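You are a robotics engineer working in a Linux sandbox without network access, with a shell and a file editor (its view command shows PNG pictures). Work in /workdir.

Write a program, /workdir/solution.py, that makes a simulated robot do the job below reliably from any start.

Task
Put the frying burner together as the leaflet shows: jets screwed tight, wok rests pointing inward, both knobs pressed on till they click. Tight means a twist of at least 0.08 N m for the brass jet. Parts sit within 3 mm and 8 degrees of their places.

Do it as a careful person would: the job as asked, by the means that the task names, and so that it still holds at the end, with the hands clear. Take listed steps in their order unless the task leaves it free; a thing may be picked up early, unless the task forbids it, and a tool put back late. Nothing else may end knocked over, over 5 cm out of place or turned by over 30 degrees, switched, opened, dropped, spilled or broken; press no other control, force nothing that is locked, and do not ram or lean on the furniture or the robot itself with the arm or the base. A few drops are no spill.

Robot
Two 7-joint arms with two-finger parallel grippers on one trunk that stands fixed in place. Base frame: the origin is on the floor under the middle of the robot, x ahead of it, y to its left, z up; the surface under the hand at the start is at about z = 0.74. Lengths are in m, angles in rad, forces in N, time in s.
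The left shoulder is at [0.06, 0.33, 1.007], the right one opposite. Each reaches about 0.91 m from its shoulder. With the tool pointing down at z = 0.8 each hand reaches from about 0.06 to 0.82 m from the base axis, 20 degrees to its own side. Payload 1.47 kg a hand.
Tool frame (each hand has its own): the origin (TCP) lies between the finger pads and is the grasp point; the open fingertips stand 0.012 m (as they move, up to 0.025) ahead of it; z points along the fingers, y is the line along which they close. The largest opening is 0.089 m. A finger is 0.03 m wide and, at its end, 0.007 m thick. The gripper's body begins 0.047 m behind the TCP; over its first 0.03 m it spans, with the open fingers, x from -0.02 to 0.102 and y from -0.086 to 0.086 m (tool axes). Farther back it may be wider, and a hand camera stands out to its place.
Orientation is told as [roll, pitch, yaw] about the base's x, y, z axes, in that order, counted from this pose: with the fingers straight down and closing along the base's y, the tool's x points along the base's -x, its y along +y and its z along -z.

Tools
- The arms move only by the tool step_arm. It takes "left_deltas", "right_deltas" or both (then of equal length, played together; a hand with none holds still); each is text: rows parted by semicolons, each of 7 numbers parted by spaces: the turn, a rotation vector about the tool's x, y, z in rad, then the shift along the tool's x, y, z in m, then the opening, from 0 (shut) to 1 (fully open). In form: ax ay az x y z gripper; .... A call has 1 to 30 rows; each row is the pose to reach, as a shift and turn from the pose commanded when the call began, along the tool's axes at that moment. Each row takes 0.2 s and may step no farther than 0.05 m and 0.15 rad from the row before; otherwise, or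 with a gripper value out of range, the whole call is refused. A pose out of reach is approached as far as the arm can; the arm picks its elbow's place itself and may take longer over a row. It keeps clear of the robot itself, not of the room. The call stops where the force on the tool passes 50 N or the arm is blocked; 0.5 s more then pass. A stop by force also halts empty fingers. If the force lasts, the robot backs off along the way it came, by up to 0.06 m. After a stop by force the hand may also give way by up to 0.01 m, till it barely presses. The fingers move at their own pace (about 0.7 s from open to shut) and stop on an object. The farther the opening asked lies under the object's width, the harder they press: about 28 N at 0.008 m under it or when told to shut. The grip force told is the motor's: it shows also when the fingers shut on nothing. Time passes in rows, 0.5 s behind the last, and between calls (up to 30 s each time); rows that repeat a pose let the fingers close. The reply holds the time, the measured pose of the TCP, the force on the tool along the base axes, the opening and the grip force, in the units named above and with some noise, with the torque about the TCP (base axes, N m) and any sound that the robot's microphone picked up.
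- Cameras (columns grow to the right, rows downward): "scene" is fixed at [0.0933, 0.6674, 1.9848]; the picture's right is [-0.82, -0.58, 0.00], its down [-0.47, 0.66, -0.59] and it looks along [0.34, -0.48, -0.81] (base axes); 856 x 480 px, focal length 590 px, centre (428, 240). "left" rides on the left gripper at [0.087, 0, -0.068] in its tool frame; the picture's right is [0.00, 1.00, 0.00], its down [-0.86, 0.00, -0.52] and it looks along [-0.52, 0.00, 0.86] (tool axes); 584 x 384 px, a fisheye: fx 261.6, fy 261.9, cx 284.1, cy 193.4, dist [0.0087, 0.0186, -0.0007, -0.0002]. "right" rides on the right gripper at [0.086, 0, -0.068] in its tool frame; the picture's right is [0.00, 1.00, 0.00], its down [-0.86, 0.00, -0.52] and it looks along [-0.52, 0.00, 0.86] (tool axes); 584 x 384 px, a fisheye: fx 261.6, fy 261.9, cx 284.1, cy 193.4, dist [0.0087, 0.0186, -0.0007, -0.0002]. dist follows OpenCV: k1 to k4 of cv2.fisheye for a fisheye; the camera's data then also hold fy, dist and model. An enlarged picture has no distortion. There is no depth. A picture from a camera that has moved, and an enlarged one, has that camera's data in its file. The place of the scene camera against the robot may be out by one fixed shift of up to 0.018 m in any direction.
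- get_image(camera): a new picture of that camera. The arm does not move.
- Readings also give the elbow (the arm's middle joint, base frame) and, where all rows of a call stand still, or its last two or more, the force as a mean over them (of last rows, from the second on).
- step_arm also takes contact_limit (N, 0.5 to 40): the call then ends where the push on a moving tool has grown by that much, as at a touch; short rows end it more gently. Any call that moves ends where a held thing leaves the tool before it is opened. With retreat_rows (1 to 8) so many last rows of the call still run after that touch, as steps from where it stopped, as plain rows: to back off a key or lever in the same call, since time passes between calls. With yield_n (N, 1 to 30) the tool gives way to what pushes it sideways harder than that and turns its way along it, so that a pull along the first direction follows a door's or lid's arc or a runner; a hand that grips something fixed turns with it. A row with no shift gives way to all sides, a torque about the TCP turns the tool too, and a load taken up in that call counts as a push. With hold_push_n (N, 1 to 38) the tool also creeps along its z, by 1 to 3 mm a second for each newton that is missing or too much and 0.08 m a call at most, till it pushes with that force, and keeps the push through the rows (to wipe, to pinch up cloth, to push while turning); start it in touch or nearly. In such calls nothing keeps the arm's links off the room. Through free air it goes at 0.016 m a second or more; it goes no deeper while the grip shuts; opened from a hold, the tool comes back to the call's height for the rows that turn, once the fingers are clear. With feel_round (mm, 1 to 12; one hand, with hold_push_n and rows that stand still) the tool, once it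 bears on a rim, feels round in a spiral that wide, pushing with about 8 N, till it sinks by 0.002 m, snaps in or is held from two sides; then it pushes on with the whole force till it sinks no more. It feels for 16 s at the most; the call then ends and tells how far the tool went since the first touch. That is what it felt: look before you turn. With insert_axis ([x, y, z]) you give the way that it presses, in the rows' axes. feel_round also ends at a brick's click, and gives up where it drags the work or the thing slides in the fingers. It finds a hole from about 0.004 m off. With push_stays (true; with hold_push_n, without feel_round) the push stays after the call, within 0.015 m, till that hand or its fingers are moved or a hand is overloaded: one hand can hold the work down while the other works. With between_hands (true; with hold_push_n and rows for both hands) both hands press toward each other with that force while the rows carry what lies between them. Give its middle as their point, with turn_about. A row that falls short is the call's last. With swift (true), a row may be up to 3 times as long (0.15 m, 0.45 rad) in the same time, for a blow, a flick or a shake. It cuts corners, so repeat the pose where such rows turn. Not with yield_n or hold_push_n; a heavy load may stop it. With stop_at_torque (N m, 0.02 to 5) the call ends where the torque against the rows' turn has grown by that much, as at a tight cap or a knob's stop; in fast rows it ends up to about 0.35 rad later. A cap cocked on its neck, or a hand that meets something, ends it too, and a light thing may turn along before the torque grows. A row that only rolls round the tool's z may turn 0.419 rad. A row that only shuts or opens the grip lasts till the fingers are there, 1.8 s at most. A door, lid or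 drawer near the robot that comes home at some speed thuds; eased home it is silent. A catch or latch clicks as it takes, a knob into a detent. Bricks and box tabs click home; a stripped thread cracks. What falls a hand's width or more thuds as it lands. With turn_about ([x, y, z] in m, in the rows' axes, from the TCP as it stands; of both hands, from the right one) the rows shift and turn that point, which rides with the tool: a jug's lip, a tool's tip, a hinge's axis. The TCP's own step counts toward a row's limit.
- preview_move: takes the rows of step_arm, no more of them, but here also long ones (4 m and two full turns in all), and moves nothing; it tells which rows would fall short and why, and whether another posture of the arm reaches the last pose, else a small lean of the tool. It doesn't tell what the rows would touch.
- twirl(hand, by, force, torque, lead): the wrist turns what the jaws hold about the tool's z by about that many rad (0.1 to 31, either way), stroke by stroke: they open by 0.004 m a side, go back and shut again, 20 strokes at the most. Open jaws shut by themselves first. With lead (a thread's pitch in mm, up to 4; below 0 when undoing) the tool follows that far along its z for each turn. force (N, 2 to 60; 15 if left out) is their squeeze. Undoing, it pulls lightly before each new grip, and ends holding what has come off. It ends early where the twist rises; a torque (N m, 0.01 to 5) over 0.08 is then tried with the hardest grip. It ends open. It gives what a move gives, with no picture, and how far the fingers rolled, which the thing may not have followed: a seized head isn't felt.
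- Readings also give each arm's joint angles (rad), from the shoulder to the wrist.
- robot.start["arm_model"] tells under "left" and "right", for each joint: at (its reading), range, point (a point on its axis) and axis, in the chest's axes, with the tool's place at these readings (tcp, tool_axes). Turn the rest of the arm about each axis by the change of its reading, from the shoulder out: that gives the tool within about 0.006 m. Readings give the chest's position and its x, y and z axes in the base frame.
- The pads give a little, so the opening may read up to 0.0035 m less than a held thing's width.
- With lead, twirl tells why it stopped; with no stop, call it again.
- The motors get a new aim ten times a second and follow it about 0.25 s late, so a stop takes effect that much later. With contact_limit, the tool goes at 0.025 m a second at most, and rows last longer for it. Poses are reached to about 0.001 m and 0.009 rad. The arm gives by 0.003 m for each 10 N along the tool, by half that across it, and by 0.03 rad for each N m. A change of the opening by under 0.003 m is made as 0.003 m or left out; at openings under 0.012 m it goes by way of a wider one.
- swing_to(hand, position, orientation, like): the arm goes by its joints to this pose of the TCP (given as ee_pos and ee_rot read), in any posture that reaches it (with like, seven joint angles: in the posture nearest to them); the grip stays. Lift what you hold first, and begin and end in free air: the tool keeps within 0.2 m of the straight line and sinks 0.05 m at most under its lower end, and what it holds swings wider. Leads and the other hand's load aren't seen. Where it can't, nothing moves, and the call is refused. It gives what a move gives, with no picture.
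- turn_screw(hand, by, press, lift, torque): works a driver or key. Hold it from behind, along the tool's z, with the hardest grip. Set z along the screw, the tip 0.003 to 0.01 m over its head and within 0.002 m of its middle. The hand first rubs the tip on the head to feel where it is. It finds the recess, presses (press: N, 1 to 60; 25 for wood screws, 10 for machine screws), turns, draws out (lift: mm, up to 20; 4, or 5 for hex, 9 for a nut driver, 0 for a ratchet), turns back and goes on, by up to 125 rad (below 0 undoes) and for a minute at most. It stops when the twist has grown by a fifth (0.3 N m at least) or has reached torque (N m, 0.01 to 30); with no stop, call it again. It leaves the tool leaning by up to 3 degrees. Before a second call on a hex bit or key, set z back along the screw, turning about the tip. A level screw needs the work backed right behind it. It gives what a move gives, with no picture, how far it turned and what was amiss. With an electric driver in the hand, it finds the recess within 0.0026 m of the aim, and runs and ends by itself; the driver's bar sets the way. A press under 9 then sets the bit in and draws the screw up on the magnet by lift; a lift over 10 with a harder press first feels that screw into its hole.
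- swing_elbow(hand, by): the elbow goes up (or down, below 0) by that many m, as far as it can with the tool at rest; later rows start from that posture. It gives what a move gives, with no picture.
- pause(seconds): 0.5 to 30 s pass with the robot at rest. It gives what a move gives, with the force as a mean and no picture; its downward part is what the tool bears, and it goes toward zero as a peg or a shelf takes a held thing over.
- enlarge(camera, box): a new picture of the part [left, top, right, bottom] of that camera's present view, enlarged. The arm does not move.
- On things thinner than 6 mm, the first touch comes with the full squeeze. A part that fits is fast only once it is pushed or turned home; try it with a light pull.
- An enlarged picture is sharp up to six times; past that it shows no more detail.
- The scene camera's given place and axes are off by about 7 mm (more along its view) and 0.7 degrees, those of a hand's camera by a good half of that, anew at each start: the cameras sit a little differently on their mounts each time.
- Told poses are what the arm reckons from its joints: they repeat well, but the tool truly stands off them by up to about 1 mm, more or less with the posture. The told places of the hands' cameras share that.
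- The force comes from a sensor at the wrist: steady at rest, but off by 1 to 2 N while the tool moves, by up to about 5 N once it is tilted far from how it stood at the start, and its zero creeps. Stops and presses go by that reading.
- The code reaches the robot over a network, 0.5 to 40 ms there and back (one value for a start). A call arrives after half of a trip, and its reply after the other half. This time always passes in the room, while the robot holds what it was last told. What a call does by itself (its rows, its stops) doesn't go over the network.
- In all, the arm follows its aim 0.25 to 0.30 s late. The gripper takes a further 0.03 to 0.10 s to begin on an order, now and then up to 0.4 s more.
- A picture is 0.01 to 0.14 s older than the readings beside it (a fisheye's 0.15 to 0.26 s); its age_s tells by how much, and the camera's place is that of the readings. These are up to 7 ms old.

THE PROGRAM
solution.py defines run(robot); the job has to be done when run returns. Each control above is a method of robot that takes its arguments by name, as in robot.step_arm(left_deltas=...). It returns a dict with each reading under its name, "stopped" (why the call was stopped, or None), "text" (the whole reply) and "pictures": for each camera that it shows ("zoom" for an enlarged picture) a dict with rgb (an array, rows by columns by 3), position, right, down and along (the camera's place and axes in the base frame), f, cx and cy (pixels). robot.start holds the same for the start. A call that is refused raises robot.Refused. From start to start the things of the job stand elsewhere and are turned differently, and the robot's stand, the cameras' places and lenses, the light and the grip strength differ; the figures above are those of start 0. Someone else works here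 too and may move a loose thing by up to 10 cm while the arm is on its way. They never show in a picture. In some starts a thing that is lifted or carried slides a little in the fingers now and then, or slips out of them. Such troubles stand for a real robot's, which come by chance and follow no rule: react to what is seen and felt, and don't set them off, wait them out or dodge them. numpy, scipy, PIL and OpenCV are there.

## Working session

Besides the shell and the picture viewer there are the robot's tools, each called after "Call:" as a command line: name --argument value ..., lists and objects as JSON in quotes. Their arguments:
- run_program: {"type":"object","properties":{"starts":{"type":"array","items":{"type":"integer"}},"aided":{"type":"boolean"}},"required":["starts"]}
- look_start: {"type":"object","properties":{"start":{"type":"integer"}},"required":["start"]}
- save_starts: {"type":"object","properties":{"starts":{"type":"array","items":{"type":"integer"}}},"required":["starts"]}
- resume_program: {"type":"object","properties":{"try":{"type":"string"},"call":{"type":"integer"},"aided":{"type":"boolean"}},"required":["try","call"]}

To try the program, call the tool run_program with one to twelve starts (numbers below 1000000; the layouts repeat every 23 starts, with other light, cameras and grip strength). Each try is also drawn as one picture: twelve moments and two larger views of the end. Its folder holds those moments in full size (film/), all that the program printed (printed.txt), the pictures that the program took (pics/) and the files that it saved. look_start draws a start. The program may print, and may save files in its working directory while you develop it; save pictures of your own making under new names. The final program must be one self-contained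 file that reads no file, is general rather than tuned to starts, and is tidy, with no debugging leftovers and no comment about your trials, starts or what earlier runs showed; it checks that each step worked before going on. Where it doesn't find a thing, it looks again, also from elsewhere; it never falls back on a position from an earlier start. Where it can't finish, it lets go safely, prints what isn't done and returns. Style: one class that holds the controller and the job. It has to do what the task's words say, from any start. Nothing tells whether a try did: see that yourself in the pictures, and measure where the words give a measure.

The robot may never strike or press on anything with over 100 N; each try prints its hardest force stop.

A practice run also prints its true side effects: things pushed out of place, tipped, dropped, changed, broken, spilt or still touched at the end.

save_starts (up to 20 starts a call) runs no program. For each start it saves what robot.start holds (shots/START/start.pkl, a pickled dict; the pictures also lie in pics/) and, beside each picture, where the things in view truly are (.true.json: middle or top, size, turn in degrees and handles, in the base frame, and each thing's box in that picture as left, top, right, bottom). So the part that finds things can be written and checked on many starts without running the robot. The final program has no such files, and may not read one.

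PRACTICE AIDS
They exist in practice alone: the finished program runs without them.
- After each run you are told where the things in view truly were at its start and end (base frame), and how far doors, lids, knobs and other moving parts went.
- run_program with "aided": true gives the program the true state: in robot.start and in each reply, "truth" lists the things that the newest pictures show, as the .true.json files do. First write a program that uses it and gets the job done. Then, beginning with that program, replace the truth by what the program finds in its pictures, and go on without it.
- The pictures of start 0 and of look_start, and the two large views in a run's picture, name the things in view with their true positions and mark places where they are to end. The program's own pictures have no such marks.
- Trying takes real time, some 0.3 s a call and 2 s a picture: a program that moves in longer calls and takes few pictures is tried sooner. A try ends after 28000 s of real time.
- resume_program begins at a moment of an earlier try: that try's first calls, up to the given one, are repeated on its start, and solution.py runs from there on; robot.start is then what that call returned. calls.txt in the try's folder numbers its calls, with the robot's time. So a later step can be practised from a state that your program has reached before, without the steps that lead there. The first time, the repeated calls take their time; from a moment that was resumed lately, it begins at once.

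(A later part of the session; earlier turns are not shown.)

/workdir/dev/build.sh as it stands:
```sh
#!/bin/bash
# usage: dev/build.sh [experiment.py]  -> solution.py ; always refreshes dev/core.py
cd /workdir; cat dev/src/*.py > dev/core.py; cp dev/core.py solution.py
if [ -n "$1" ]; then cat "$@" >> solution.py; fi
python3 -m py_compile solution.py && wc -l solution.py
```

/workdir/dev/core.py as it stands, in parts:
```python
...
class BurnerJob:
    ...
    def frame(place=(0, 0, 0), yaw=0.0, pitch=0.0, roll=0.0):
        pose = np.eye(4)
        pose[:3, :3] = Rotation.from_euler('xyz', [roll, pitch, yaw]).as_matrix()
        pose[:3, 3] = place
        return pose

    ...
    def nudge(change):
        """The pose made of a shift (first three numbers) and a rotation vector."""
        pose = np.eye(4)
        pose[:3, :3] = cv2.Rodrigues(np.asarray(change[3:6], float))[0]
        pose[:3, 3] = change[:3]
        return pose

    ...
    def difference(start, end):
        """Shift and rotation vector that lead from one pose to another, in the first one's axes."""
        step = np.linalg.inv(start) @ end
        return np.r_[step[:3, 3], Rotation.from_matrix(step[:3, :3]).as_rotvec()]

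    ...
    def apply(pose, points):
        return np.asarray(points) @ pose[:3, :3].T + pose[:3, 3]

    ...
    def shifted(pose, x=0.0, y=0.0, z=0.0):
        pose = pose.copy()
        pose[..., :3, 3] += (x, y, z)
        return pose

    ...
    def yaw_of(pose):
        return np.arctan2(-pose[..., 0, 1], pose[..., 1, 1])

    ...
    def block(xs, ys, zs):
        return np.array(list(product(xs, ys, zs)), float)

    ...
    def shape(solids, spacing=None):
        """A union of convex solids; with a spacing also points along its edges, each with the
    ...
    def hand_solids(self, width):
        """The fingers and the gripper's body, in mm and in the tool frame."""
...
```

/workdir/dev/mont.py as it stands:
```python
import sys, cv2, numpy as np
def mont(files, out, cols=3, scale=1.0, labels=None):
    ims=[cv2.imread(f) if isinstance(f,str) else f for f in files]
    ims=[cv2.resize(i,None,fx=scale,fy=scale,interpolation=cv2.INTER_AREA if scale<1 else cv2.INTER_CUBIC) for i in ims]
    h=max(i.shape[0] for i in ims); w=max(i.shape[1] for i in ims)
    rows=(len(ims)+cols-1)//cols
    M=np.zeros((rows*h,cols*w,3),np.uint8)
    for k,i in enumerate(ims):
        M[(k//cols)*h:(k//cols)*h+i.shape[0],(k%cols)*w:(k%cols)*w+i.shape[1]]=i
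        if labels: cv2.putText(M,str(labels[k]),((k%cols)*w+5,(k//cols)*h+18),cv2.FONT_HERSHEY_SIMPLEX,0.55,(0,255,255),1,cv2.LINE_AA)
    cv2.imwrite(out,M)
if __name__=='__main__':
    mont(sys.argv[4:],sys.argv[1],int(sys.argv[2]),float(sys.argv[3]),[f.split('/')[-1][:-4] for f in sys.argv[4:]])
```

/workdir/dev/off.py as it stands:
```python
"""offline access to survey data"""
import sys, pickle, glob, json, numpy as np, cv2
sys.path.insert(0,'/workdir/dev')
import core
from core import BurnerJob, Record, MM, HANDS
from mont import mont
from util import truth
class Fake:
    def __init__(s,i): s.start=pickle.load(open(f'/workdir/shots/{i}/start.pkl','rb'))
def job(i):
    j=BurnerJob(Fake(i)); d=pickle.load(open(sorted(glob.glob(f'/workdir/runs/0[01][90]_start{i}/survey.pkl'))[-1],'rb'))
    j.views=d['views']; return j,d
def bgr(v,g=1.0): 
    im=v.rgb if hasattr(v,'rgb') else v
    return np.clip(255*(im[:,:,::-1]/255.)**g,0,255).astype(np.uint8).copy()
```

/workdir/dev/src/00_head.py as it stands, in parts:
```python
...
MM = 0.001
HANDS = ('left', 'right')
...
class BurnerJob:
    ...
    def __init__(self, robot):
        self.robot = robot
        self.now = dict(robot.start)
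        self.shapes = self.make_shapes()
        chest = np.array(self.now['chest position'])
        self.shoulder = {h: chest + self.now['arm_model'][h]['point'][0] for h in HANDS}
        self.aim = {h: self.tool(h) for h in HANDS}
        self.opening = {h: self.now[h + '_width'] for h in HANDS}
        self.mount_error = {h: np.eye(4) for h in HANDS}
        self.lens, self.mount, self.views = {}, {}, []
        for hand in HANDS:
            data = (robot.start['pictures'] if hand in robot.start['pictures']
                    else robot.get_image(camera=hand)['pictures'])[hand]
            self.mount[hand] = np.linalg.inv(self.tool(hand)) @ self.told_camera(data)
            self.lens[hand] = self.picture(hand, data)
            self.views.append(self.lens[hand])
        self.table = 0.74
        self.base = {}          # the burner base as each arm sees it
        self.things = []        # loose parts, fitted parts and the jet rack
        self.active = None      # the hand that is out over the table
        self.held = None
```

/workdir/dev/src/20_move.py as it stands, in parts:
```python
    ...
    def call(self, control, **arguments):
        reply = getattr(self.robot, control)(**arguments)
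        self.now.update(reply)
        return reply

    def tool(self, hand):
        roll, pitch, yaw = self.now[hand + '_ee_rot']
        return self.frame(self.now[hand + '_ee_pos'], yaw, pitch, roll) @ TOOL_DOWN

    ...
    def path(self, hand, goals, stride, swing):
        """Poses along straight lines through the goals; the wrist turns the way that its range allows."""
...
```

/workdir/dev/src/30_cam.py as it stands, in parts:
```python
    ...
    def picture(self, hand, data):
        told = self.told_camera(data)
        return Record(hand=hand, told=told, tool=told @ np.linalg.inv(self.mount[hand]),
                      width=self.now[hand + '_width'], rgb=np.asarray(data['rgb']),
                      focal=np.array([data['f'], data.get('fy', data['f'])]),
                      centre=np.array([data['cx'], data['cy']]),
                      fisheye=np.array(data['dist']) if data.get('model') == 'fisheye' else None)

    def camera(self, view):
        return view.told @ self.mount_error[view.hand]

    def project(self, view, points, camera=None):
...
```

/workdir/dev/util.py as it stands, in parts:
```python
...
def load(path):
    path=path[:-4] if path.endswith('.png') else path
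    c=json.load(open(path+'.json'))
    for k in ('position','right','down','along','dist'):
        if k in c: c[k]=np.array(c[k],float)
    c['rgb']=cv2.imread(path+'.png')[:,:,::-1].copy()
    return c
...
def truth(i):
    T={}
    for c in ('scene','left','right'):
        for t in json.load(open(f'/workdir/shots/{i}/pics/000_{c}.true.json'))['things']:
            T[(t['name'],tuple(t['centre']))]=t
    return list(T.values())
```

View /workdir/pics/a.png

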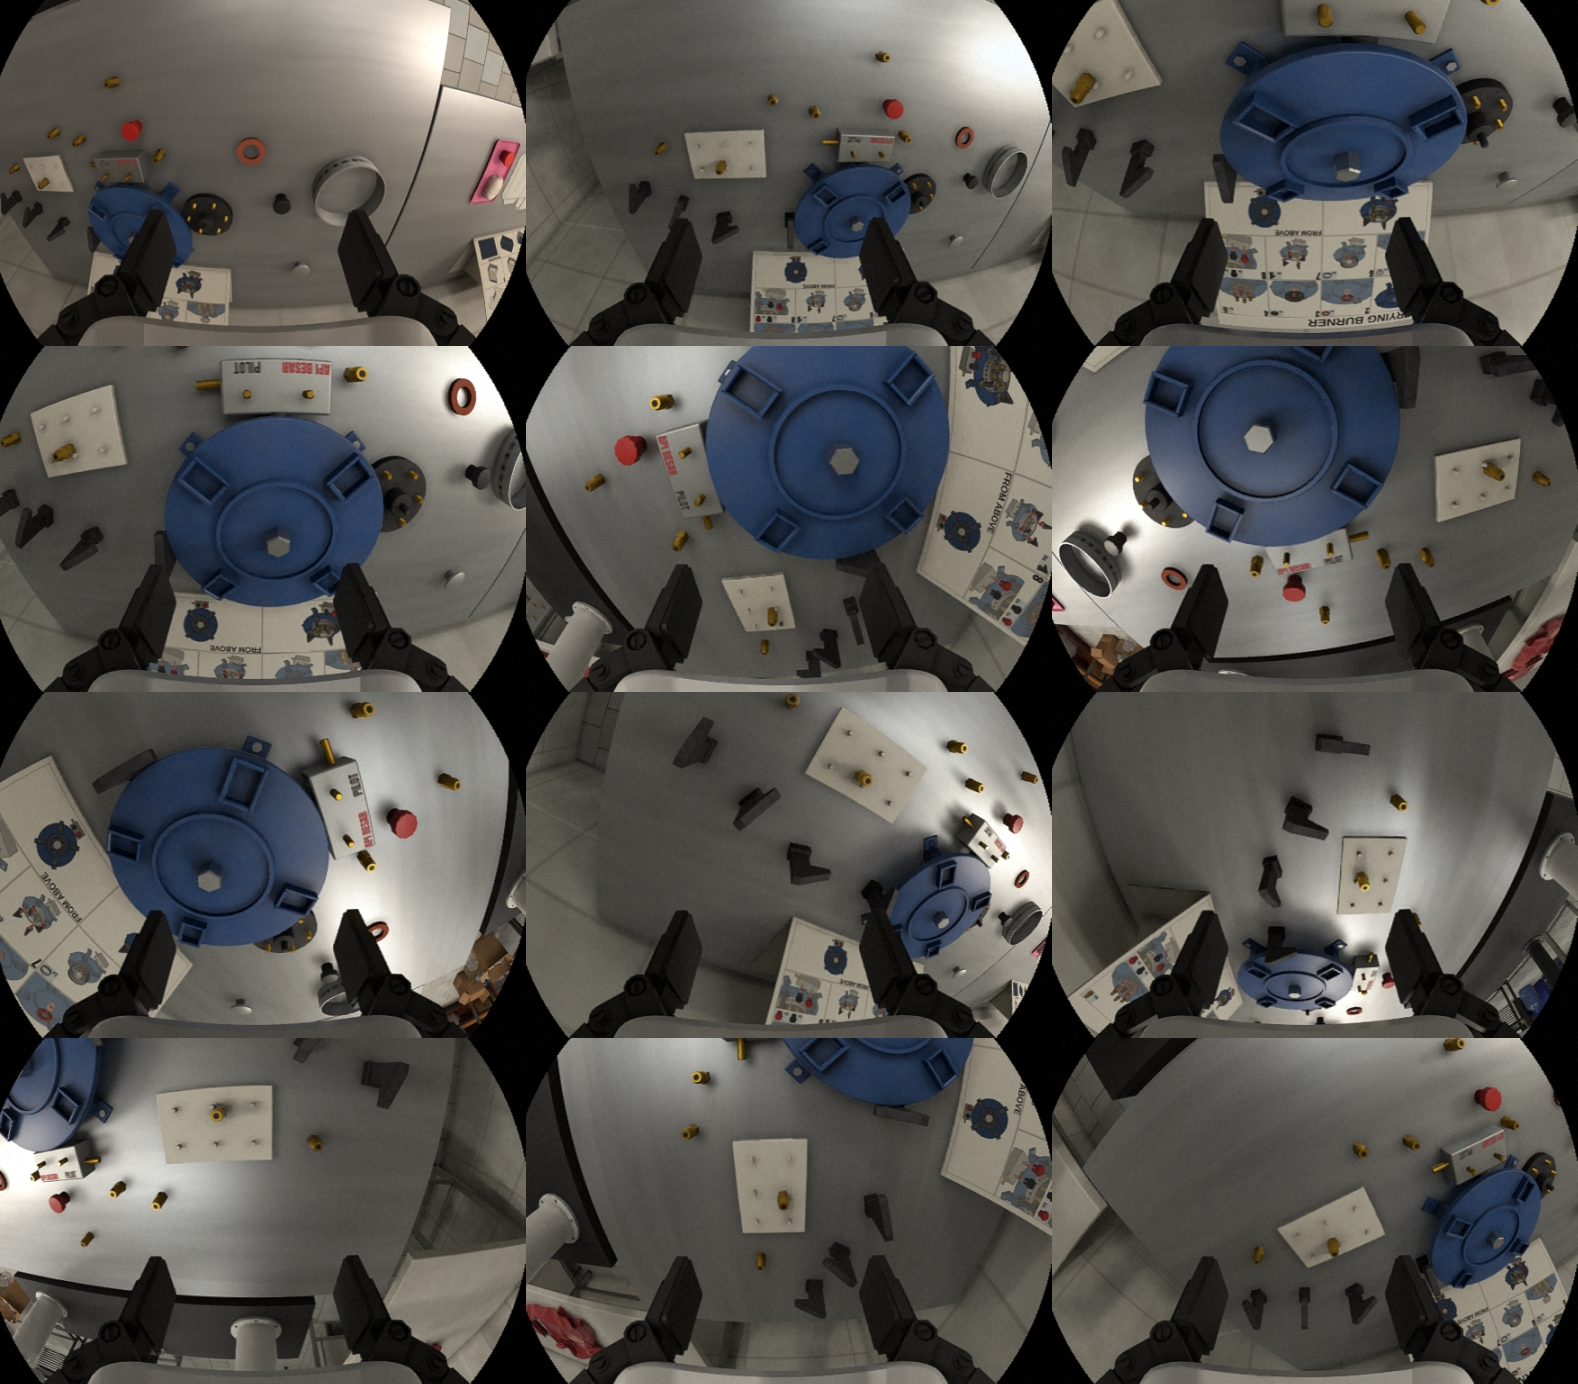

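View /workdir/pics/b.png

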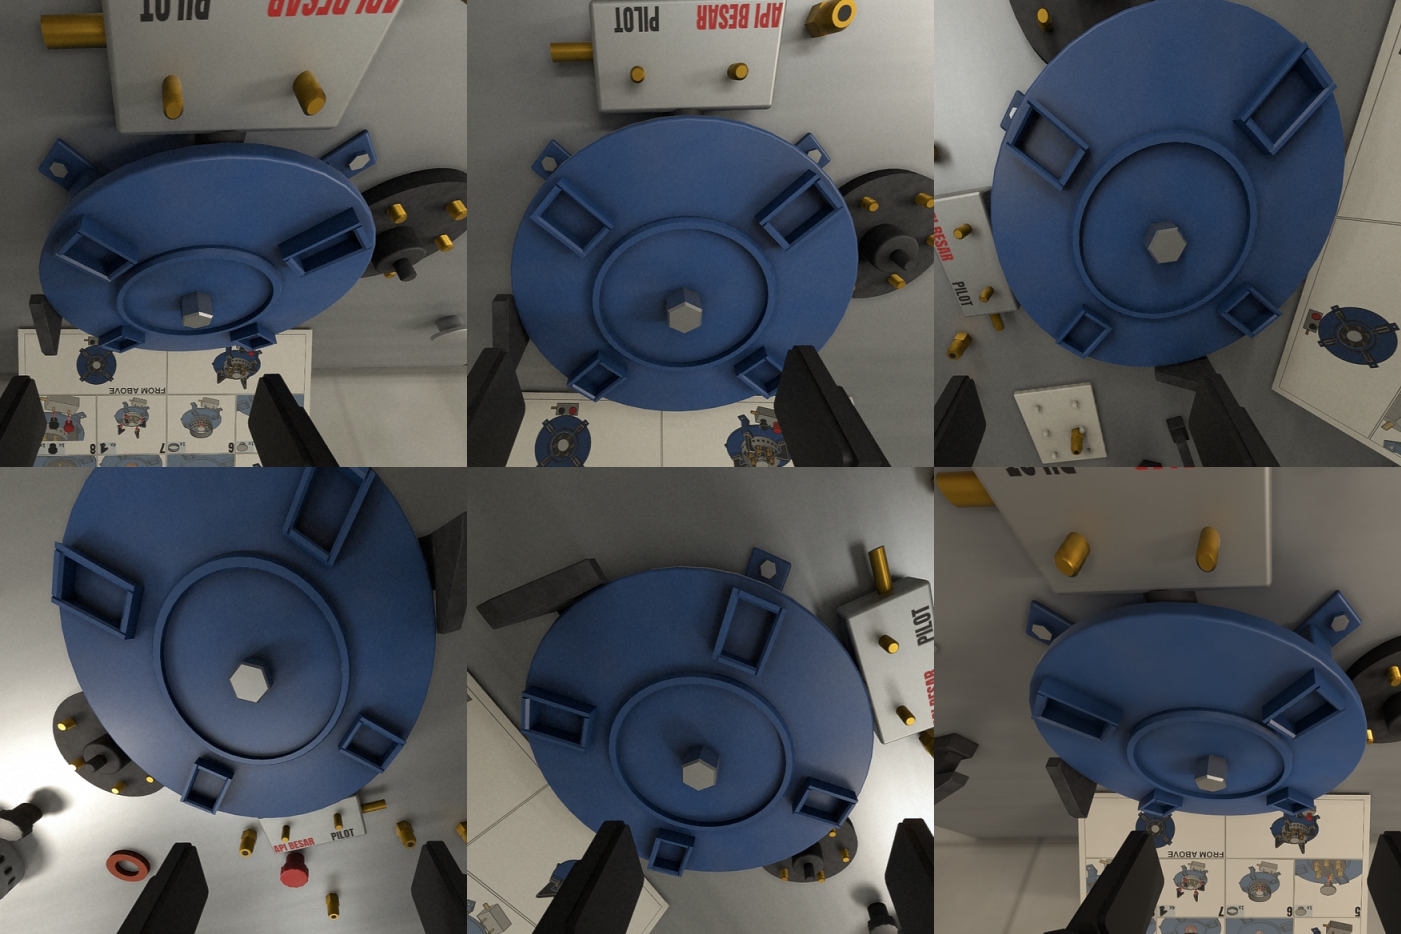

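```bash
cd /workdir
python3 - <<'EOF'
import sys,json; sys.path.insert(0,'/workdir/dev')
from util import *
for i in range(12):
    T=truth(i)
    if i==0: print(set(t['name'] for t in T)); print(json.load(open('/workdir/shots/0/pics/000_scene.true.json')).keys())
    for t in T:
        if t['name'] not in ('brass jet','wok rest','fibre seal','burner head','flame spreader','wind shield','red valve knob','black valve knob'): print(i,{k:v for k,v in t.items() if k!='box'})
EOF
cat > dev/src/40_fit.py <<'EOF'

    # ------------------------------------------------------------------ matching shapes to pictures

    @staticmethod
    def blocked(shape, points, eye):
        """Which points the shape hides from the eye; all in the shape's frame."""
        way = eye - points
        length = np.linalg.norm(way, axis=1)
        way = way / length[:, None]
        apart = shape.middles - points[:, None]
        along = np.clip((apart * way[:, None]).sum(2), 0, length[:, None])
        near = ((apart - along[..., None] * way[:, None]) ** 2).sum(2) < shape.radii ** 2
        hidden = np.zeros(len(points), bool)
        for k in np.flatnonzero(near.any(0)):
            rays, planes = np.flatnonzero(near[:, k] & ~hidden), shape.planes[k]
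            rate = way[rays] @ planes[:, :3].T + 1e-12
            meet = -(points[rays] @ planes[:, :3].T + planes[:, 3] + 2e-5) / rate
            enter = np.where(rate < 0, meet, 3e-4).max(1, initial=3e-4)
            hidden[rays] = enter < np.minimum(np.where(rate > 0, meet, 9).min(1), length[rays])
        return hidden

    def unseen(self, view, points, others=()):
        """Which points lie outside the picture, behind the fingers or behind other things."""
        camera = self.camera(view)
        pixels, sight = self.project(view, points), points - camera[:3, 3]
        hidden = ((pixels < 3) | (pixels > np.array(view.rgb.shape[1::-1]) - 4)).any(1)
        hidden |= sight @ camera[:3, 2] < 0.53 * np.linalg.norm(sight, axis=1)
        hidden |= self.project(self.lens[view.hand], points, camera)[:, 1] > 350
        if 'fingers' not in view.cache:
            view.cache['fingers'] = self.shape(self.hand_solids(view.width)[1:])
        fingers = Record(shape=view.cache['fingers'], pose=self.shifted(view.tool, *self.offset[view.hand]))
        for other in (fingers, *others):
            inverse = np.linalg.inv(other.pose)
            hidden[~hidden] = self.blocked(other.shape, self.apply(inverse, points[~hidden]),
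                                           self.apply(inverse, camera[:3, 3]))
        return hidden

    def outline(self, view, shape, pose, others=(), most=900):
        """The points of a shape's rims and creases that a view shows, with their directions."""
        eye = self.apply(np.linalg.inv(pose), self.camera(view)[:3, 3])
        front_a, front_b = (((eye - shape.points) * face).sum(1) > 0 for face in (shape.face_a, shape.face_b))
        crease = (shape.face_a * shape.face_b).sum(1) < 0.9
        chosen = np.flatnonzero((front_a ^ front_b) | (front_a & front_b & crease))
        chosen = chosen[::len(chosen) // most + 1]
        chosen = chosen[~self.unseen(view, self.apply(pose, shape.points[chosen]), others)]
        chosen = chosen[~self.blocked(shape, shape.points[chosen], eye)]
        return shape.points[chosen], shape.tangents[chosen]

    def normals(self, view, points, tangents):
        """The pixels of edge points, and the directions across their edges in the picture."""
        pixels = self.project(view, points)
        along = self.project(view, points + 1e-4 * tangents) - pixels
        along /= np.linalg.norm(along, axis=-1, keepdims=True) + 1e-12
        return pixels, along[..., ::-1] * (1, -1)

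    @staticmethod
    def sample(image, pixels):
        pixels = np.float32(pixels)
        return cv2.remap(image, pixels[..., 0], pixels[..., 1], cv2.INTER_LINEAR, borderMode=cv2.BORDER_REPLICATE)

    @staticmethod
    def smooth(view):
        if 'smooth' not in view.cache:
            view.cache['smooth'] = cv2.GaussianBlur(np.float32(view.rgb), (0, 0), 0.8 if view.fisheye is not None else 1.1)
        return view.cache['smooth']

    def edge_field(self, view, blur=0):
        """For each pixel how surely an edge passes there, as a vector at twice the edge's angle."""
        if blur not in view.cache:
            if blur:
                view.cache[blur] = cv2.GaussianBlur(self.edge_field(view), (0, 0), blur)
            else:
                down, right = np.gradient(np.log(self.smooth(view) + 25), axis=(0, 1))
                power = (right ** 2 + down ** 2).sum(2, keepdims=True)
                field = np.dstack([(right ** 2 - down ** 2).sum(2), (2 * right * down).sum(2)])
                view.cache[blur] = field / (power + max(6 * np.median(power), 4e-4))
        return view.cache[blur]

    def agreement(self, shape, pose, views, others=(), shifts=((0, 0, 0),), blur=0, most=300):
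        """How well the pictures show a shape's edges at a pose, from 0 to 1, for each of some shifts."""
        total, count = np.zeros(len(shifts)), 1e-9
        for view in views:
            points, tangents = self.outline(view, shape, pose, others, most)
            if len(points) > 8:
                points = self.apply(pose, points)
                x, y = self.normals(view, points, tangents @ pose[:3, :3].T)[1].T
                field = self.sample(self.edge_field(view, blur), self.project(view, points + np.array(shifts)[:, None]))
                total += field[..., 0] @ (x * x - y * y) + field[..., 1] @ (2 * x * y)
                count += len(points)
        return total / (count + 20)

    def sweep(self, shape, poses, views, others=(), span=0.012, step=0.002, blur=1):
        """The best of some poses, each also shifted over a level grid, and its agreement."""
        line = np.arange(-span, span + step / 2, step)
        shifts = self.block(line, line, [0])
        scores = np.array([self.agreement(shape, pose, views, others, shifts, blur, 160) for pose in poses])
        best, shift = np.unravel_index(scores.argmax(), scores.shape)
        return self.shifted(poses[best], *shifts[shift]), scores.max()

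    def find_edges(self, view, points, tangents, reach):
        """The nearest clear edge across each point's own: its pixel, its normal and a weight."""
        pixels, across = self.normals(view, points, tangents)
        steps = np.arange(-reach - 1, reach + 1.01, 0.5)
        line = pixels[:, None] + steps[:, None] * across[:, None]
        along = across[:, None, ::-1] * (1, -1)
        profile = sum(self.sample(self.smooth(view), line + k * along) for k in (-1.5, 0, 1.5)) / 3
        slope = np.linalg.norm(profile[:, 2:] - profile[:, :-2], axis=2) * 100 / (profile[:, 1:-1].mean(2) + 40)
        before, here, after = slope[:, :-2], slope[:, 1:-1], slope[:, 2:]
        merit = ((here >= before) & (here > after)) * np.minimum(here, 10) * np.exp(-(steps[2:-2] / reach) ** 2)
        best = np.arange(len(points)), merit.argmax(1)
        bend = np.minimum(before[best] - 2 * here[best] + after[best], -1e-6)
        offset = steps[2:-2][best[1]] + np.clip(0.25 * (before[best] - after[best]) / bend, -0.5, 0.5)
        weight = np.clip(here[best] / 8, 0, 1) * (merit[best] > 0) * (here[best] > 1.5)
        return pixels + offset[:, None] * across, across, weight

    def fit(self, shape, pose, views, others=(), slack=(0.01, 0.01, 0, 0, 0, 0.3), reaches=(4, 2, 1),
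            axes=None, calibrate=None):
        """Moves a shape till its edges lie on those in the pictures, looking for them within each
        of the reaches (mm) in turn.  The slack tells how far it may shift and turn along the given
        axes (level ones through the shape, if none); with calibrate, that hand's camera moves too."""
        axes = self.frame(self.apply(pose, shape.centre)) if axes is None else axes
        local, mount = np.linalg.inv(axes) @ pose, self.mount_error[calibrate or HANDS[0]]
        slack = np.r_[slack, [0.005] * 3 + [0.01] * 3 if calibrate else [0] * 6]
        free, state = np.flatnonzero(slack), np.zeros(12)

        def placed(state):
            if calibrate:
                self.mount_error[calibrate] = mount @ self.nudge(state[6:])
            return axes @ self.nudge(state[:6]) @ local

        def misfit(state):
            pose = placed(state)
            return np.concatenate([((self.project(view, self.apply(pose, points)) - pixels) * across).sum(1) / scale
                                   for view, points, scale, pixels, across, _ in matches])

        for reach in reaches:
            pose, matches = placed(state), []
            for view in views:
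                points, tangents = self.outline(view, shape, pose, others)
                if len(points) > 8:
                    distance = np.linalg.norm(self.apply(pose, points).mean(0) - view.told[:3, 3])
                    pixels = max(1.5, np.ceil(2 * reach * MM * view.focal[0] / distance) / 2)
                    matches.append((view, points, max(0.4, pixels / 5),
                                    *self.find_edges(view, self.apply(pose, points), tangents @ pose[:3, :3].T, pixels)))
            for _ in range(4 if matches else 0):
                error = misfit(state)
                slopes = np.column_stack([(misfit(state + 1e-6 * np.eye(12)[k]) - error) / 1e-6 for k in free])
                weights = 0.1 * np.concatenate([match[-1] for match in matches]) / (1 + error ** 2)
                state[free] -= np.linalg.solve(slopes.T * weights @ slopes + np.diag(slack[free] ** -2.0),
                                               slopes.T * weights @ error + state[free] / slack[free] ** 2)
        return placed(state)
EOF
python3 - <<'EOF'
import re
p='/workdir/dev/src/30_cam.py'; s=open(p).read()
s=s.replace("width=self.now[hand + '_width'], rgb=np.asarray(data['rgb']),","width=self.now[hand + '_width'], rgb=np.asarray(data['rgb']), cache={},")
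s=s.replace("        return view.told @ self.mount_error[view.hand]","        return self.shifted(view.told @ self.mount_error[view.hand], *self.offset[view.hand])")
open(p,'w').write(s)
p='/workdir/dev/src/00_head.py'; s=open(p).read()
s=s.replace("        self.aim = {h","        self.offset = {h: np.zeros(3) for h in HANDS}\n        self.aim = {h")
s=s.replace("self.mount[hand] = np.linalg.inv(self.tool(hand))","self.mount[hand] = np.linalg.inv(self.tool(hand))")
open(p,'w').write(s)
p='/workdir/dev/src/20_move.py'; s=open(p).read()
s=s.replace("self.frame(self.now[hand + '_ee_pos'], yaw, pitch, roll)","self.frame(self.now[hand + '_ee_pos'] + self.offset[hand], yaw, pitch, roll)")
open(p,'w').write(s)
p='/workdir/dev/off.py'; s=open(p).read()
s=s.replace("    j.views=d['views']; return j,d","    j.views=d['views']\n    for v in j.views+d['cal']['left']+d['cal']['right']: v.cache={}\n    return j,d")
s+='''
def draw(j,v,shape,pose,others=(),im=None,col=(0,255,0),g=0.7):
    im=bgr(v,g) if im is None else im
    P,T=j.outline(v,shape,pose,others)
    for u in j.project(v,j.apply(pose,P)): cv2.circle(im,(int(u[0]*16),int(u[1]*16)),9,col,-1,cv2.LINE_AA,4)
    return im
'''
open(p,'w').write(s)
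EOF
dev/build.sh; cat > dev/t_cal.py <<'EOF'
from off import *
import time
for i in range(12):
    j,d=job(i); t0=time.time(); sh=j.shapes['base']
    g=j.frame([*d['C'][:2],0.74])
    g,s=j.sweep(sh,[g@j.frame(yaw=a) for a in np.arange(-3,4)*0.05],j.views[2:7],span=0.03,step=0.003,blur=2)
    out=[]
    for h in ('right','left'):
        p=j.fit(sh,g,d['cal'][h],slack=(.01,.01,.01,0,0,.1),reaches=(8,5,3,2,1,0.7),calibrate=h,axes=g)
        out.append(p)
        print(i,h,'rough',((d['C']-p[:3,3])[:2]*1000).round(0),round(s,2),(p[:3,3]*1000).round(2),'yaw',round(j.yaw_of(p),4),'mount',(j.difference(np.eye(4),j.mount_error[h])*1000).round(1),'agr',j.agreement(sh,p,d['cal'][h]).round(2),round(time.time()-t0,1))
    pickle.dump((out,j.mount_error),open(f'/workdir/dev/cal{i}.pkl','wb'))
EOF
cd dev && python3 t_cal.py
```

```text
{'fibre seal', 'black valve knob', 'red valve knob', 'burner head', 'wok rest', 'wind shield', 'flame spreader', 'brass jet'}
dict_keys(['time_s', 'things'])
510 solution.py
0 right rough [-6. -1.] 0.48 [665.63 -20.84 739.2 ] yaw -0.0092 mount [ 0.9 -0.4  0.1  7.7 -4.   5.2] agr [0.8] 0.9
0 left rough [-6. -2.] 0.48 [665.73 -20.03 740.37] yaw -0.0007 mount [ 0.9  2.9 -0.8  0.5  2.8 -0.5] agr [0.76] 1.4
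1 right rough [-7.  0.] 0.31 [665.49 -20.47 735.68] yaw 0.0015 mount [-1.5 -5.4 -2.9 -3.7  2.3 -5.3] agr [0.73] 0.8
1 left rough [-7. -0.] 0.31 [665.24 -19.79 740.67] yaw 0.0049 mount [-2.9  1.6 -3.5  2.8  6.3 -0.6] agr [0.73] 1.3
2 right rough [-13.  -3.] 0.37 [714.7   30.76 739.14] yaw 0.0023 mount [ 4.6 -1.7  1.1 -4.7 -5.   4.5] agr [0.76] 0.8
2 left rough [-13.  -2.] 0.37 [714.76  30.19 742.55] yaw 0.005 mount [-1.1  3.3  3.  -4.1  6.  -7.7] agr [0.55] 1.2
3 right rough [-11.  -2.] 0.23 [664.56 -18.32 731.15] yaw 0.0062 mount [ 1.5 -4.3 -0.5 -1.2  3.4 -1.7] agr [0.59] 0.9
3 left rough [-11.  -1.] 0.23 [665.29 -19.17 740.87] yaw -0.0047 mount [ 2.2  2.6  6.2 -1.6 -2.3  3. ] agr [0.63] 1.4
4 right rough [-9. -1.] 0.26 [666.6  -68.86 733.76] yaw 0.0039 mount [-0.3 -3.5 -5.3 -7.   3.8 -2.3] agr [0.74] 0.9
4 left rough [-8. -1.] 0.26 [666.32 -68.86 740.7 ] yaw 0.0 mount [ 0.2 -1.4  2.8 -3.6 -4.3  1. ] agr [0.79] 1.4
5 right rough [-7.  3.] 0.38 [ 664.94 -119.01  738.7 ] yaw 0.0064 mount [ 0.2 -5.   5.8 -3.2  0.4  4.3] agr [0.79] 0.9
5 left rough [-8.  4.] 0.38 [ 665.94 -119.68  740.4 ] yaw 0.0013 mount [-3.2  1.2 -2.5 -0.2 -0.9 -2.9] agr [0.8] 1.4
6 right rough [-14.   1.] 0.29 [665.69 -19.31 737.4 ] yaw 0.0071 mount [ 0.1 -1.4 -4.8 -3.4  4.8  4.4] agr [0.77] 0.9
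6 left rough [-13.   1.] 0.29 [665.41 -18.5  741.  ] yaw 0.0058 mount [-1.2  3.1 -2.7 -5.4  0.9 -5.5] agr [0.8] 1.3
7 right rough [-12.   3.] 0.42 [663.93  81.15 739.12] yaw 0.0055 mount [-2.4 -2.9  5.6 -3.5 -1.5 -1.1] agr [0.79] 0.9
7 left rough [-12.   3.] 0.42 [664.38  80.67 740.81] yaw 0.0138 mount [  1.3   1.8   2.   -8.2   0.6 -11.6] agr [0.75] 1.5
8 right rough [-14.   7.] 0.2 [665.57 -21.28 738.96] yaw 0.0008 mount [-0.7  6.1 -4.4 -2.5 -2.3 -2.9] agr [0.77] 0.9
8 left rough [-13.   7.] 0.2 [664.58 -20.59 741.36] yaw 0.0094 mount [-1.6  0.3  1.4 -9.6 -2.8 -6.3] agr [0.5] 1.4
9 right rough [-16.  -6.] 0.16 [662.2  -19.54 737.05] yaw -0.0117 mount [ -0.8   0.8  -2.1 -11.3   8.1  -4.6] agr [0.44] 0.9
9 left rough [-18.  -3.] 0.16 [663.57 -22.86 740.38] yaw -0.0217 mount [ 1.2  2.6 -1.4 -3.9 11.2  5.2] agr [0.48] 1.5
10 right rough [-9.  3.] 0.24 [665.49 -19.14 738.57] yaw 0.0013 mount [ 0.   1.1 -4.5 -6.  -0.1 -5.5] agr [0.78] 0.9
10 left rough [-9.  3.] 0.24 [664.76 -19.33 740.19] yaw -0.0015 mount [-0.3  0.3  6.1 -0.5 -8.4 -0.2] agr [0.82] 1.4
11 right rough [-10.  -8.] 0.28 [664.16  31.6  740.09] yaw 0.0019 mount [ 0.5  2.8 -8.7  3.   2.2  4.9] agr [0.81] 0.8
11 left rough [-10.  -6.] 0.28 [664.44  29.91 741.19] yaw 0.0027 mount [-2.8 -0.8 -1.7  2.   3.9 -0.3] agr [0.75] 1.3
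```

```bash
cd /workdir/dev && cat > t_cal2.py <<'EOF'
from off import *
ims=[]
for i,h in ((3,'right'),(9,'right')):
    j,d=job(i); out,j.mount_error=pickle.load(open(f'/workdir/dev/cal{i}.pkl','rb'))
    p=out[0 if h=='right' else 1]
    for v in d['cal'][h]:
        print(i,j.agreement(j.shapes['base'],p,[v]).round(2), v.focal, v.centre, v.told[:3,3].round(3))
    ims+=[draw(j,v,j.shapes['base'],p) for v in d['cal'][h][:3]]
mont(ims,'/workdir/pics/a.png',3,0.9)
EOF
python3 t_cal2.py
```

```text
3 [0.31] [348. 348.] [181.2 398.9] [ 0.465 -0.059  0.911]
3 [0.66] [433.4 433.4] [235.3 344.6] [ 0.52  -0.043  0.997]
3 [0.58] [350.9 350.9] [190.6 398.5] [0.619 0.041 0.996]
3 [0.6] [353.3 353.3] [383.9 397.9] [ 0.69  -0.068  0.997]
3 [0.59] [416.6 416.6] [376.2 359.9] [ 0.572 -0.124  0.996]
9 [0.5] [348. 348.] [181.2 398.9] [ 0.456 -0.065  0.911]
9 [0.52] [432.2 432.2] [232.6 347.2] [ 0.512 -0.05   0.997]
9 [0.37] [351.6 351.6] [193.  398.3] [0.612 0.035 0.996]
9 [0.32] [353.9 353.9] [381.5 397.8] [ 0.682 -0.074  0.997]
9 [0.33] [419.1 419.1] [371.1 354.7] [ 0.564 -0.13   0.996]
```

View /workdir/pics/a.png

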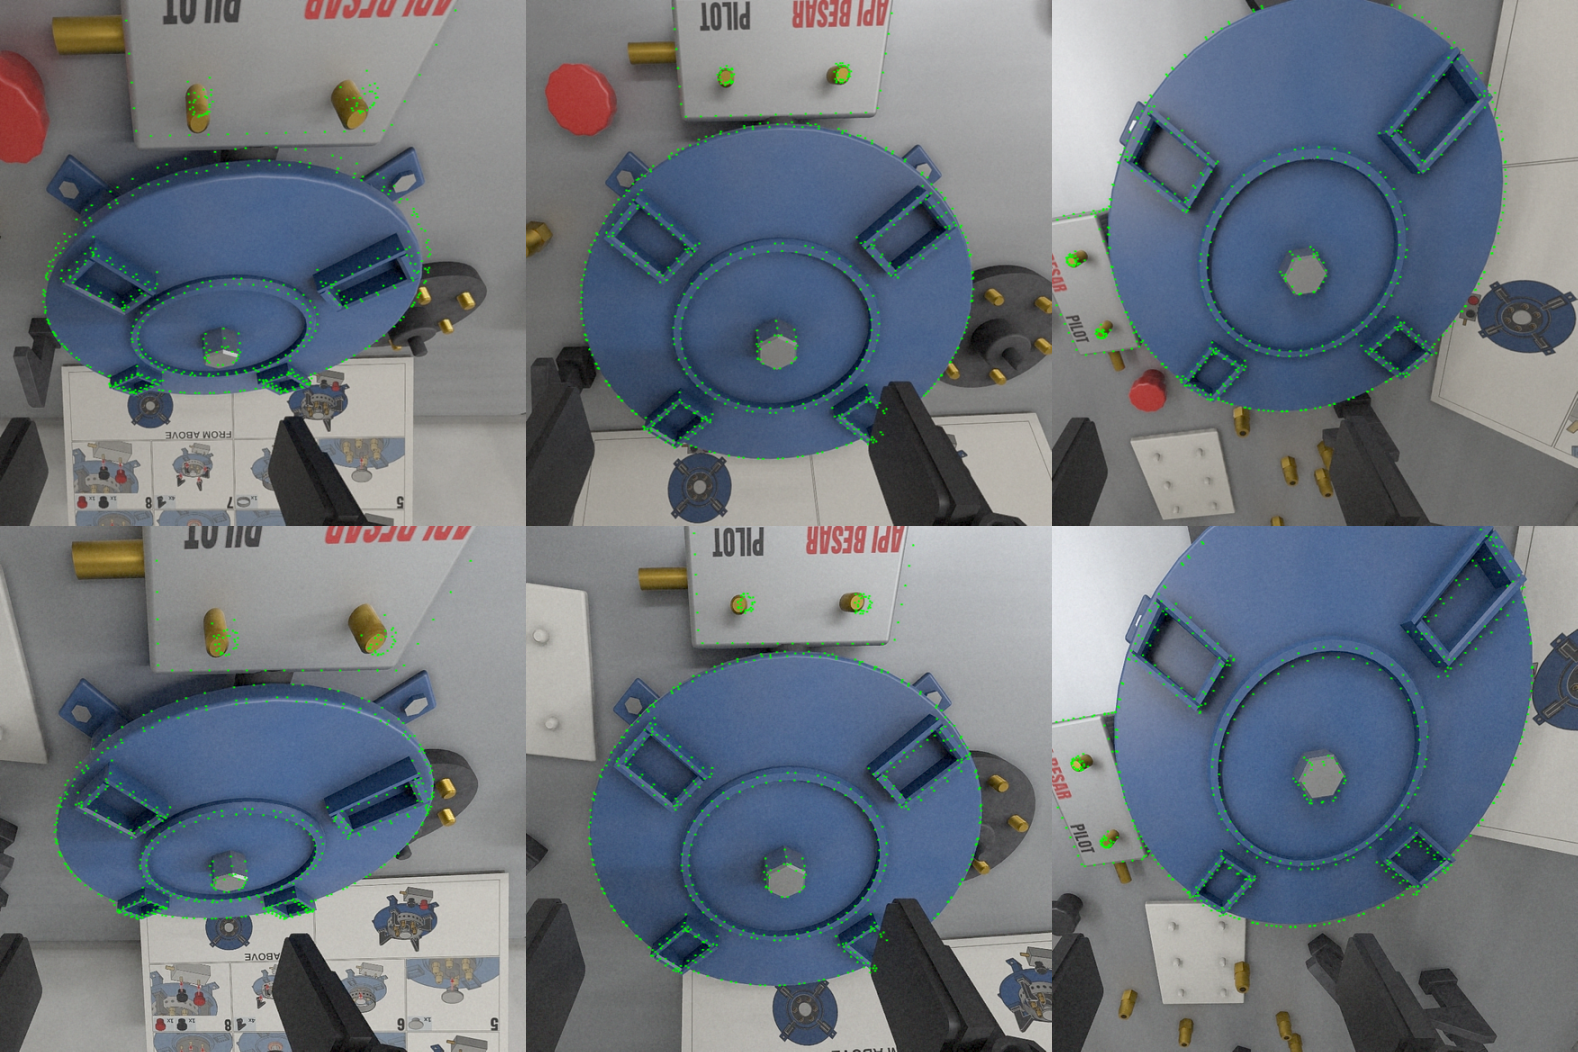

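```bash
cd /workdir/dev && cat > t_cal.py <<'EOF'
from off import *
import time
np.set_printoptions(linewidth=200,suppress=True)
for i in range(12):
    j,d=job(i); t0=time.time(); sh=j.shapes['base']
    co=j.shape([s/MM for s in (sh.solids[0],sh.solids[49],sh.solids[51],sh.solids[52])],4)
    g=j.frame([*d['C'][:2],0.74])
    g,s=j.sweep(co,[g@j.frame(yaw=a) for a in np.arange(-3,4)*0.05],j.views[2:7],span=0.03,step=0.003,blur=2)
    out=[]
    for h in ('right','left'):
        V=d['cal'][h]
        p=j.fit(co,g,V,slack=(.01,.01,0,0,0,.05),reaches=(15,12,10,8,6,4,3),calibrate=h,axes=g)
        p=j.fit(sh,p,V,slack=(.01,.01,0.01,0,0,.1),reaches=(3,3,2,2,1,1,0.7),calibrate=h,axes=p)
        out.append(p)
        print(i,h[0],(p[:3,3]*1000).round(2),'yaw',round(j.yaw_of(p),4),'mount',(j.difference(np.eye(4),j.mount_error[h])*1000).round(1),'agr',np.r_[[j.agreement(sh,p,[v])[0] for v in V]].round(2),round(time.time()-t0,1))
        if i in (0,3,5):
          for v in V:
            q=j.fit(sh,p,[v],slack=(.01,.01,.01,.02,.02,.02),reaches=(2,1,.7),axes=p@j.frame((0,0,.05)))
            print('     ',(j.difference(p@j.frame((0,0,.05)),q@j.frame((0,0,.05)))*1000).round(2))
    pickle.dump((out,j.mount_error),open(f'/workdir/dev/cal{i}.pkl','wb'))
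EOF
python3 t_cal.py
```

```text
0 r [665.64 -20.86 739.25] yaw -0.0096 mount [ 0.9 -0.3  0.1  7.8 -4.3  5.6] agr [0.72 0.82 0.77 0.74 0.72] 1.3
      [-0.11 -0.23 -0.01  4.41  1.77  0.1 ]
      [-0.14 -0.18  0.04 -0.11  1.56 -0.26]
      [ 0.19 -0.01 -0.16  1.36  1.64 -0.06]
      [-0.04 -0.08 -0.13  3.94 -0.75 -0.4 ]
      [-0.04  0.37  0.12  3.18 -0.6   0.14]
0 l [665.73 -20.04 740.39] yaw -0.0008 mount [ 0.9  2.9 -0.8  0.6  2.8 -0.4] agr [0.64 0.76 0.73 0.7  0.73] 2.3
      [-0.09  0.07  0.07 -0.55  0.56 -0.4 ]
      [-0.02  0.1  -0.05  0.05  0.02  0.6 ]
      [ 0.14 -0.06 -0.28  1.08 -0.4   0.86]
      [-0.06  0.04  0.08  0.47 -1.48 -0.  ]
      [-0.03 -0.05  0.15  0.38  0.52 -0.36]
1 r [665.42 -20.33 738.06] yaw 0.0038 mount [-2.  -4.3 -4.9 -4.3  4.6 -7. ] agr [0.7  0.75 0.73 0.71 0.74] 1.3
1 l [665.25 -19.78 740.67] yaw 0.0051 mount [-2.9  1.6 -3.5  2.8  6.5 -0.8] agr [0.64 0.71 0.71 0.69 0.66] 2.2
2 r [714.71  30.8  739.09] yaw 0.0019 mount [ 4.8 -1.8  1.1 -4.9 -5.5  4.7] agr [0.7  0.73 0.75 0.69 0.72] 1.2
2 l [715.04  31.34 741.72] yaw 0.0086 mount [ -0.9   1.2   6.6 -11.6   6.1  -9.3] agr [0.68 0.78 0.75 0.72 0.73] 2.1
3 r [664.83 -18.77 738.3 ] yaw -0.0035 mount [ 2.8 -0.3 -8.   0.7 -2.2  6.5] agr [0.66 0.74 0.73 0.73 0.71] 1.1
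      [-0.05 -0.09 -0.15  2.85  2.61 -0.01]
      [-0.05  0.17  0.23  2.29  1.25  0.92]
      [-0.09 -0.12  0.05  2.54  1.61  0.26]
      [ 0.12 -0.03 -0.28  5.19 -0.68  0.04]
      [-0.    0.03  0.01  3.23  0.14  0.3 ]
3 l [665.44 -19.09 740.02] yaw -0.0049 mount [ 3.7  1.2  8.1 -6.1 -8.7  3.3] agr [0.64 0.71 0.71 0.69 0.69] 2.1
      [-0.05 -0.1   0.13  4.13  0.   -0.13]
      [ 0.14  0.13  0.19  0.48 -1.61  0.74]
      [-0.05 -0.04 -0.16  1.59 -2.    0.49]
      [-0.04 -0.08 -0.05  1.84 -4.14 -0.4 ]
      [-0.25  0.19 -0.06  2.33 -0.72 -0.64]
4 r [666.62 -68.86 740.75] yaw 0.0032 mount [ -0.1   0.  -11.4  -7.2   2.9  -1.9] agr [0.76 0.82 0.75 0.77 0.77] 1.1
4 l [666.32 -68.86 740.68] yaw -0.0001 mount [ 0.2 -1.4  2.8 -3.6 -4.4  1.1] agr [0.7  0.75 0.76 0.74 0.74] 1.9
5 r [ 664.95 -119.02  738.7 ] yaw 0.006 mount [ 0.2 -5.   5.8 -3.3  0.1  4.6] agr [0.72 0.76 0.75 0.73 0.75] 1.2
      [-0.27 -0.06  0.23 -0.71  1.79 -0.83]
      [ 0.05 -0.23  0.09  1.22  0.91 -0.52]
      [ 0.01  0.07 -0.09  0.26  0.41  0.18]
      [ 0.06 -0.04 -0.14  0.84  0.22  0.27]
      [-0.11  0.13  0.02  1.89  1.31  1.07]
5 l [ 665.95 -119.68  740.4 ] yaw 0.0013 mount [-3.2  1.2 -2.5 -0.2 -0.9 -3. ] agr [0.73 0.75 0.77 0.73 0.76] 2.1
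      [-0.04  0.06 -0.04  1.06  1.24  0.55]
      [-0.07  0.1   0.22  0.36 -0.14 -0.33]
      [ 0.05 -0.14  0.06 -0.39  2.02  0.8 ]
      [-0.15 -0.01 -0.17 -0.71 -1.8   0.01]
      [-0.01  0.01 -0.04  0.17 -1.01  0.27]
6 r [665.7  -19.34 737.44] yaw 0.0066 mount [ 0.2 -1.4 -4.8 -3.4  4.5  4.9] agr [0.69 0.77 0.72 0.72 0.7 ] 1.2
6 l [665.41 -18.5  741.  ] yaw 0.0059 mount [-1.2  3.  -2.7 -5.5  0.9 -5.6] agr [0.72 0.8  0.75 0.74 0.74] 2.0
7 r [663.9   81.19 738.97] yaw 0.0065 mount [-2.4 -3.1  5.7 -3.6 -1.2 -1.9] agr [0.72 0.77 0.78 0.7  0.72] 1.1
7 l [664.37  80.67 740.74] yaw 0.0138 mount [  1.4   1.8   2.   -8.3   0.6 -11.5] agr [0.63 0.72 0.71 0.71 0.72] 1.9
8 r [665.57 -21.28 738.97] yaw 0.0008 mount [-0.7  6.1 -4.4 -2.4 -2.4 -3. ] agr [0.7  0.77 0.73 0.7  0.7 ] 1.2
8 l [665.95 -18.88 741.45] yaw 0.0508 mount [ -3.7   2.1   2.5  -4.9   2.2 -14.1] agr [0.49 0.59 0.59 0.52 0.53] 2.0
9 r [663.06 -17.52 736.98] yaw 0.0199 mount [  0.7   2.9  -1.9  -7.3   9.9 -13.7] agr [0.64 0.72 0.72 0.68 0.71] 1.1
9 l [664.96 -21.02 740.74] yaw 0.0005 mount [ 4.4  4.8 -1.   0.3  7.5  6.4] agr [0.69 0.76 0.75 0.73 0.74] 1.9
10 r [665.49 -19.14 738.58] yaw 0.0014 mount [ 0.   1.1 -4.5 -6.  -0.1 -5.6] agr [0.7  0.77 0.74 0.73 0.72] 1.2
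10 l [664.75 -19.34 740.17] yaw -0.0019 mount [-0.3  0.3  6.1 -0.5 -8.6  0.1] agr [0.72 0.79 0.77 0.78 0.76] 2.1
11 r [664.16  31.6  740.09] yaw 0.0019 mount [ 0.5  2.9 -8.7  3.   2.3  4.9] agr [0.73 0.76 0.76 0.76 0.77] 1.1
11 l [664.44  29.92 741.2 ] yaw 0.0029 mount [-2.8 -0.8 -1.7  2.   4.  -0.4] agr [0.66 0.74 0.71 0.72 0.71] 1.9
```

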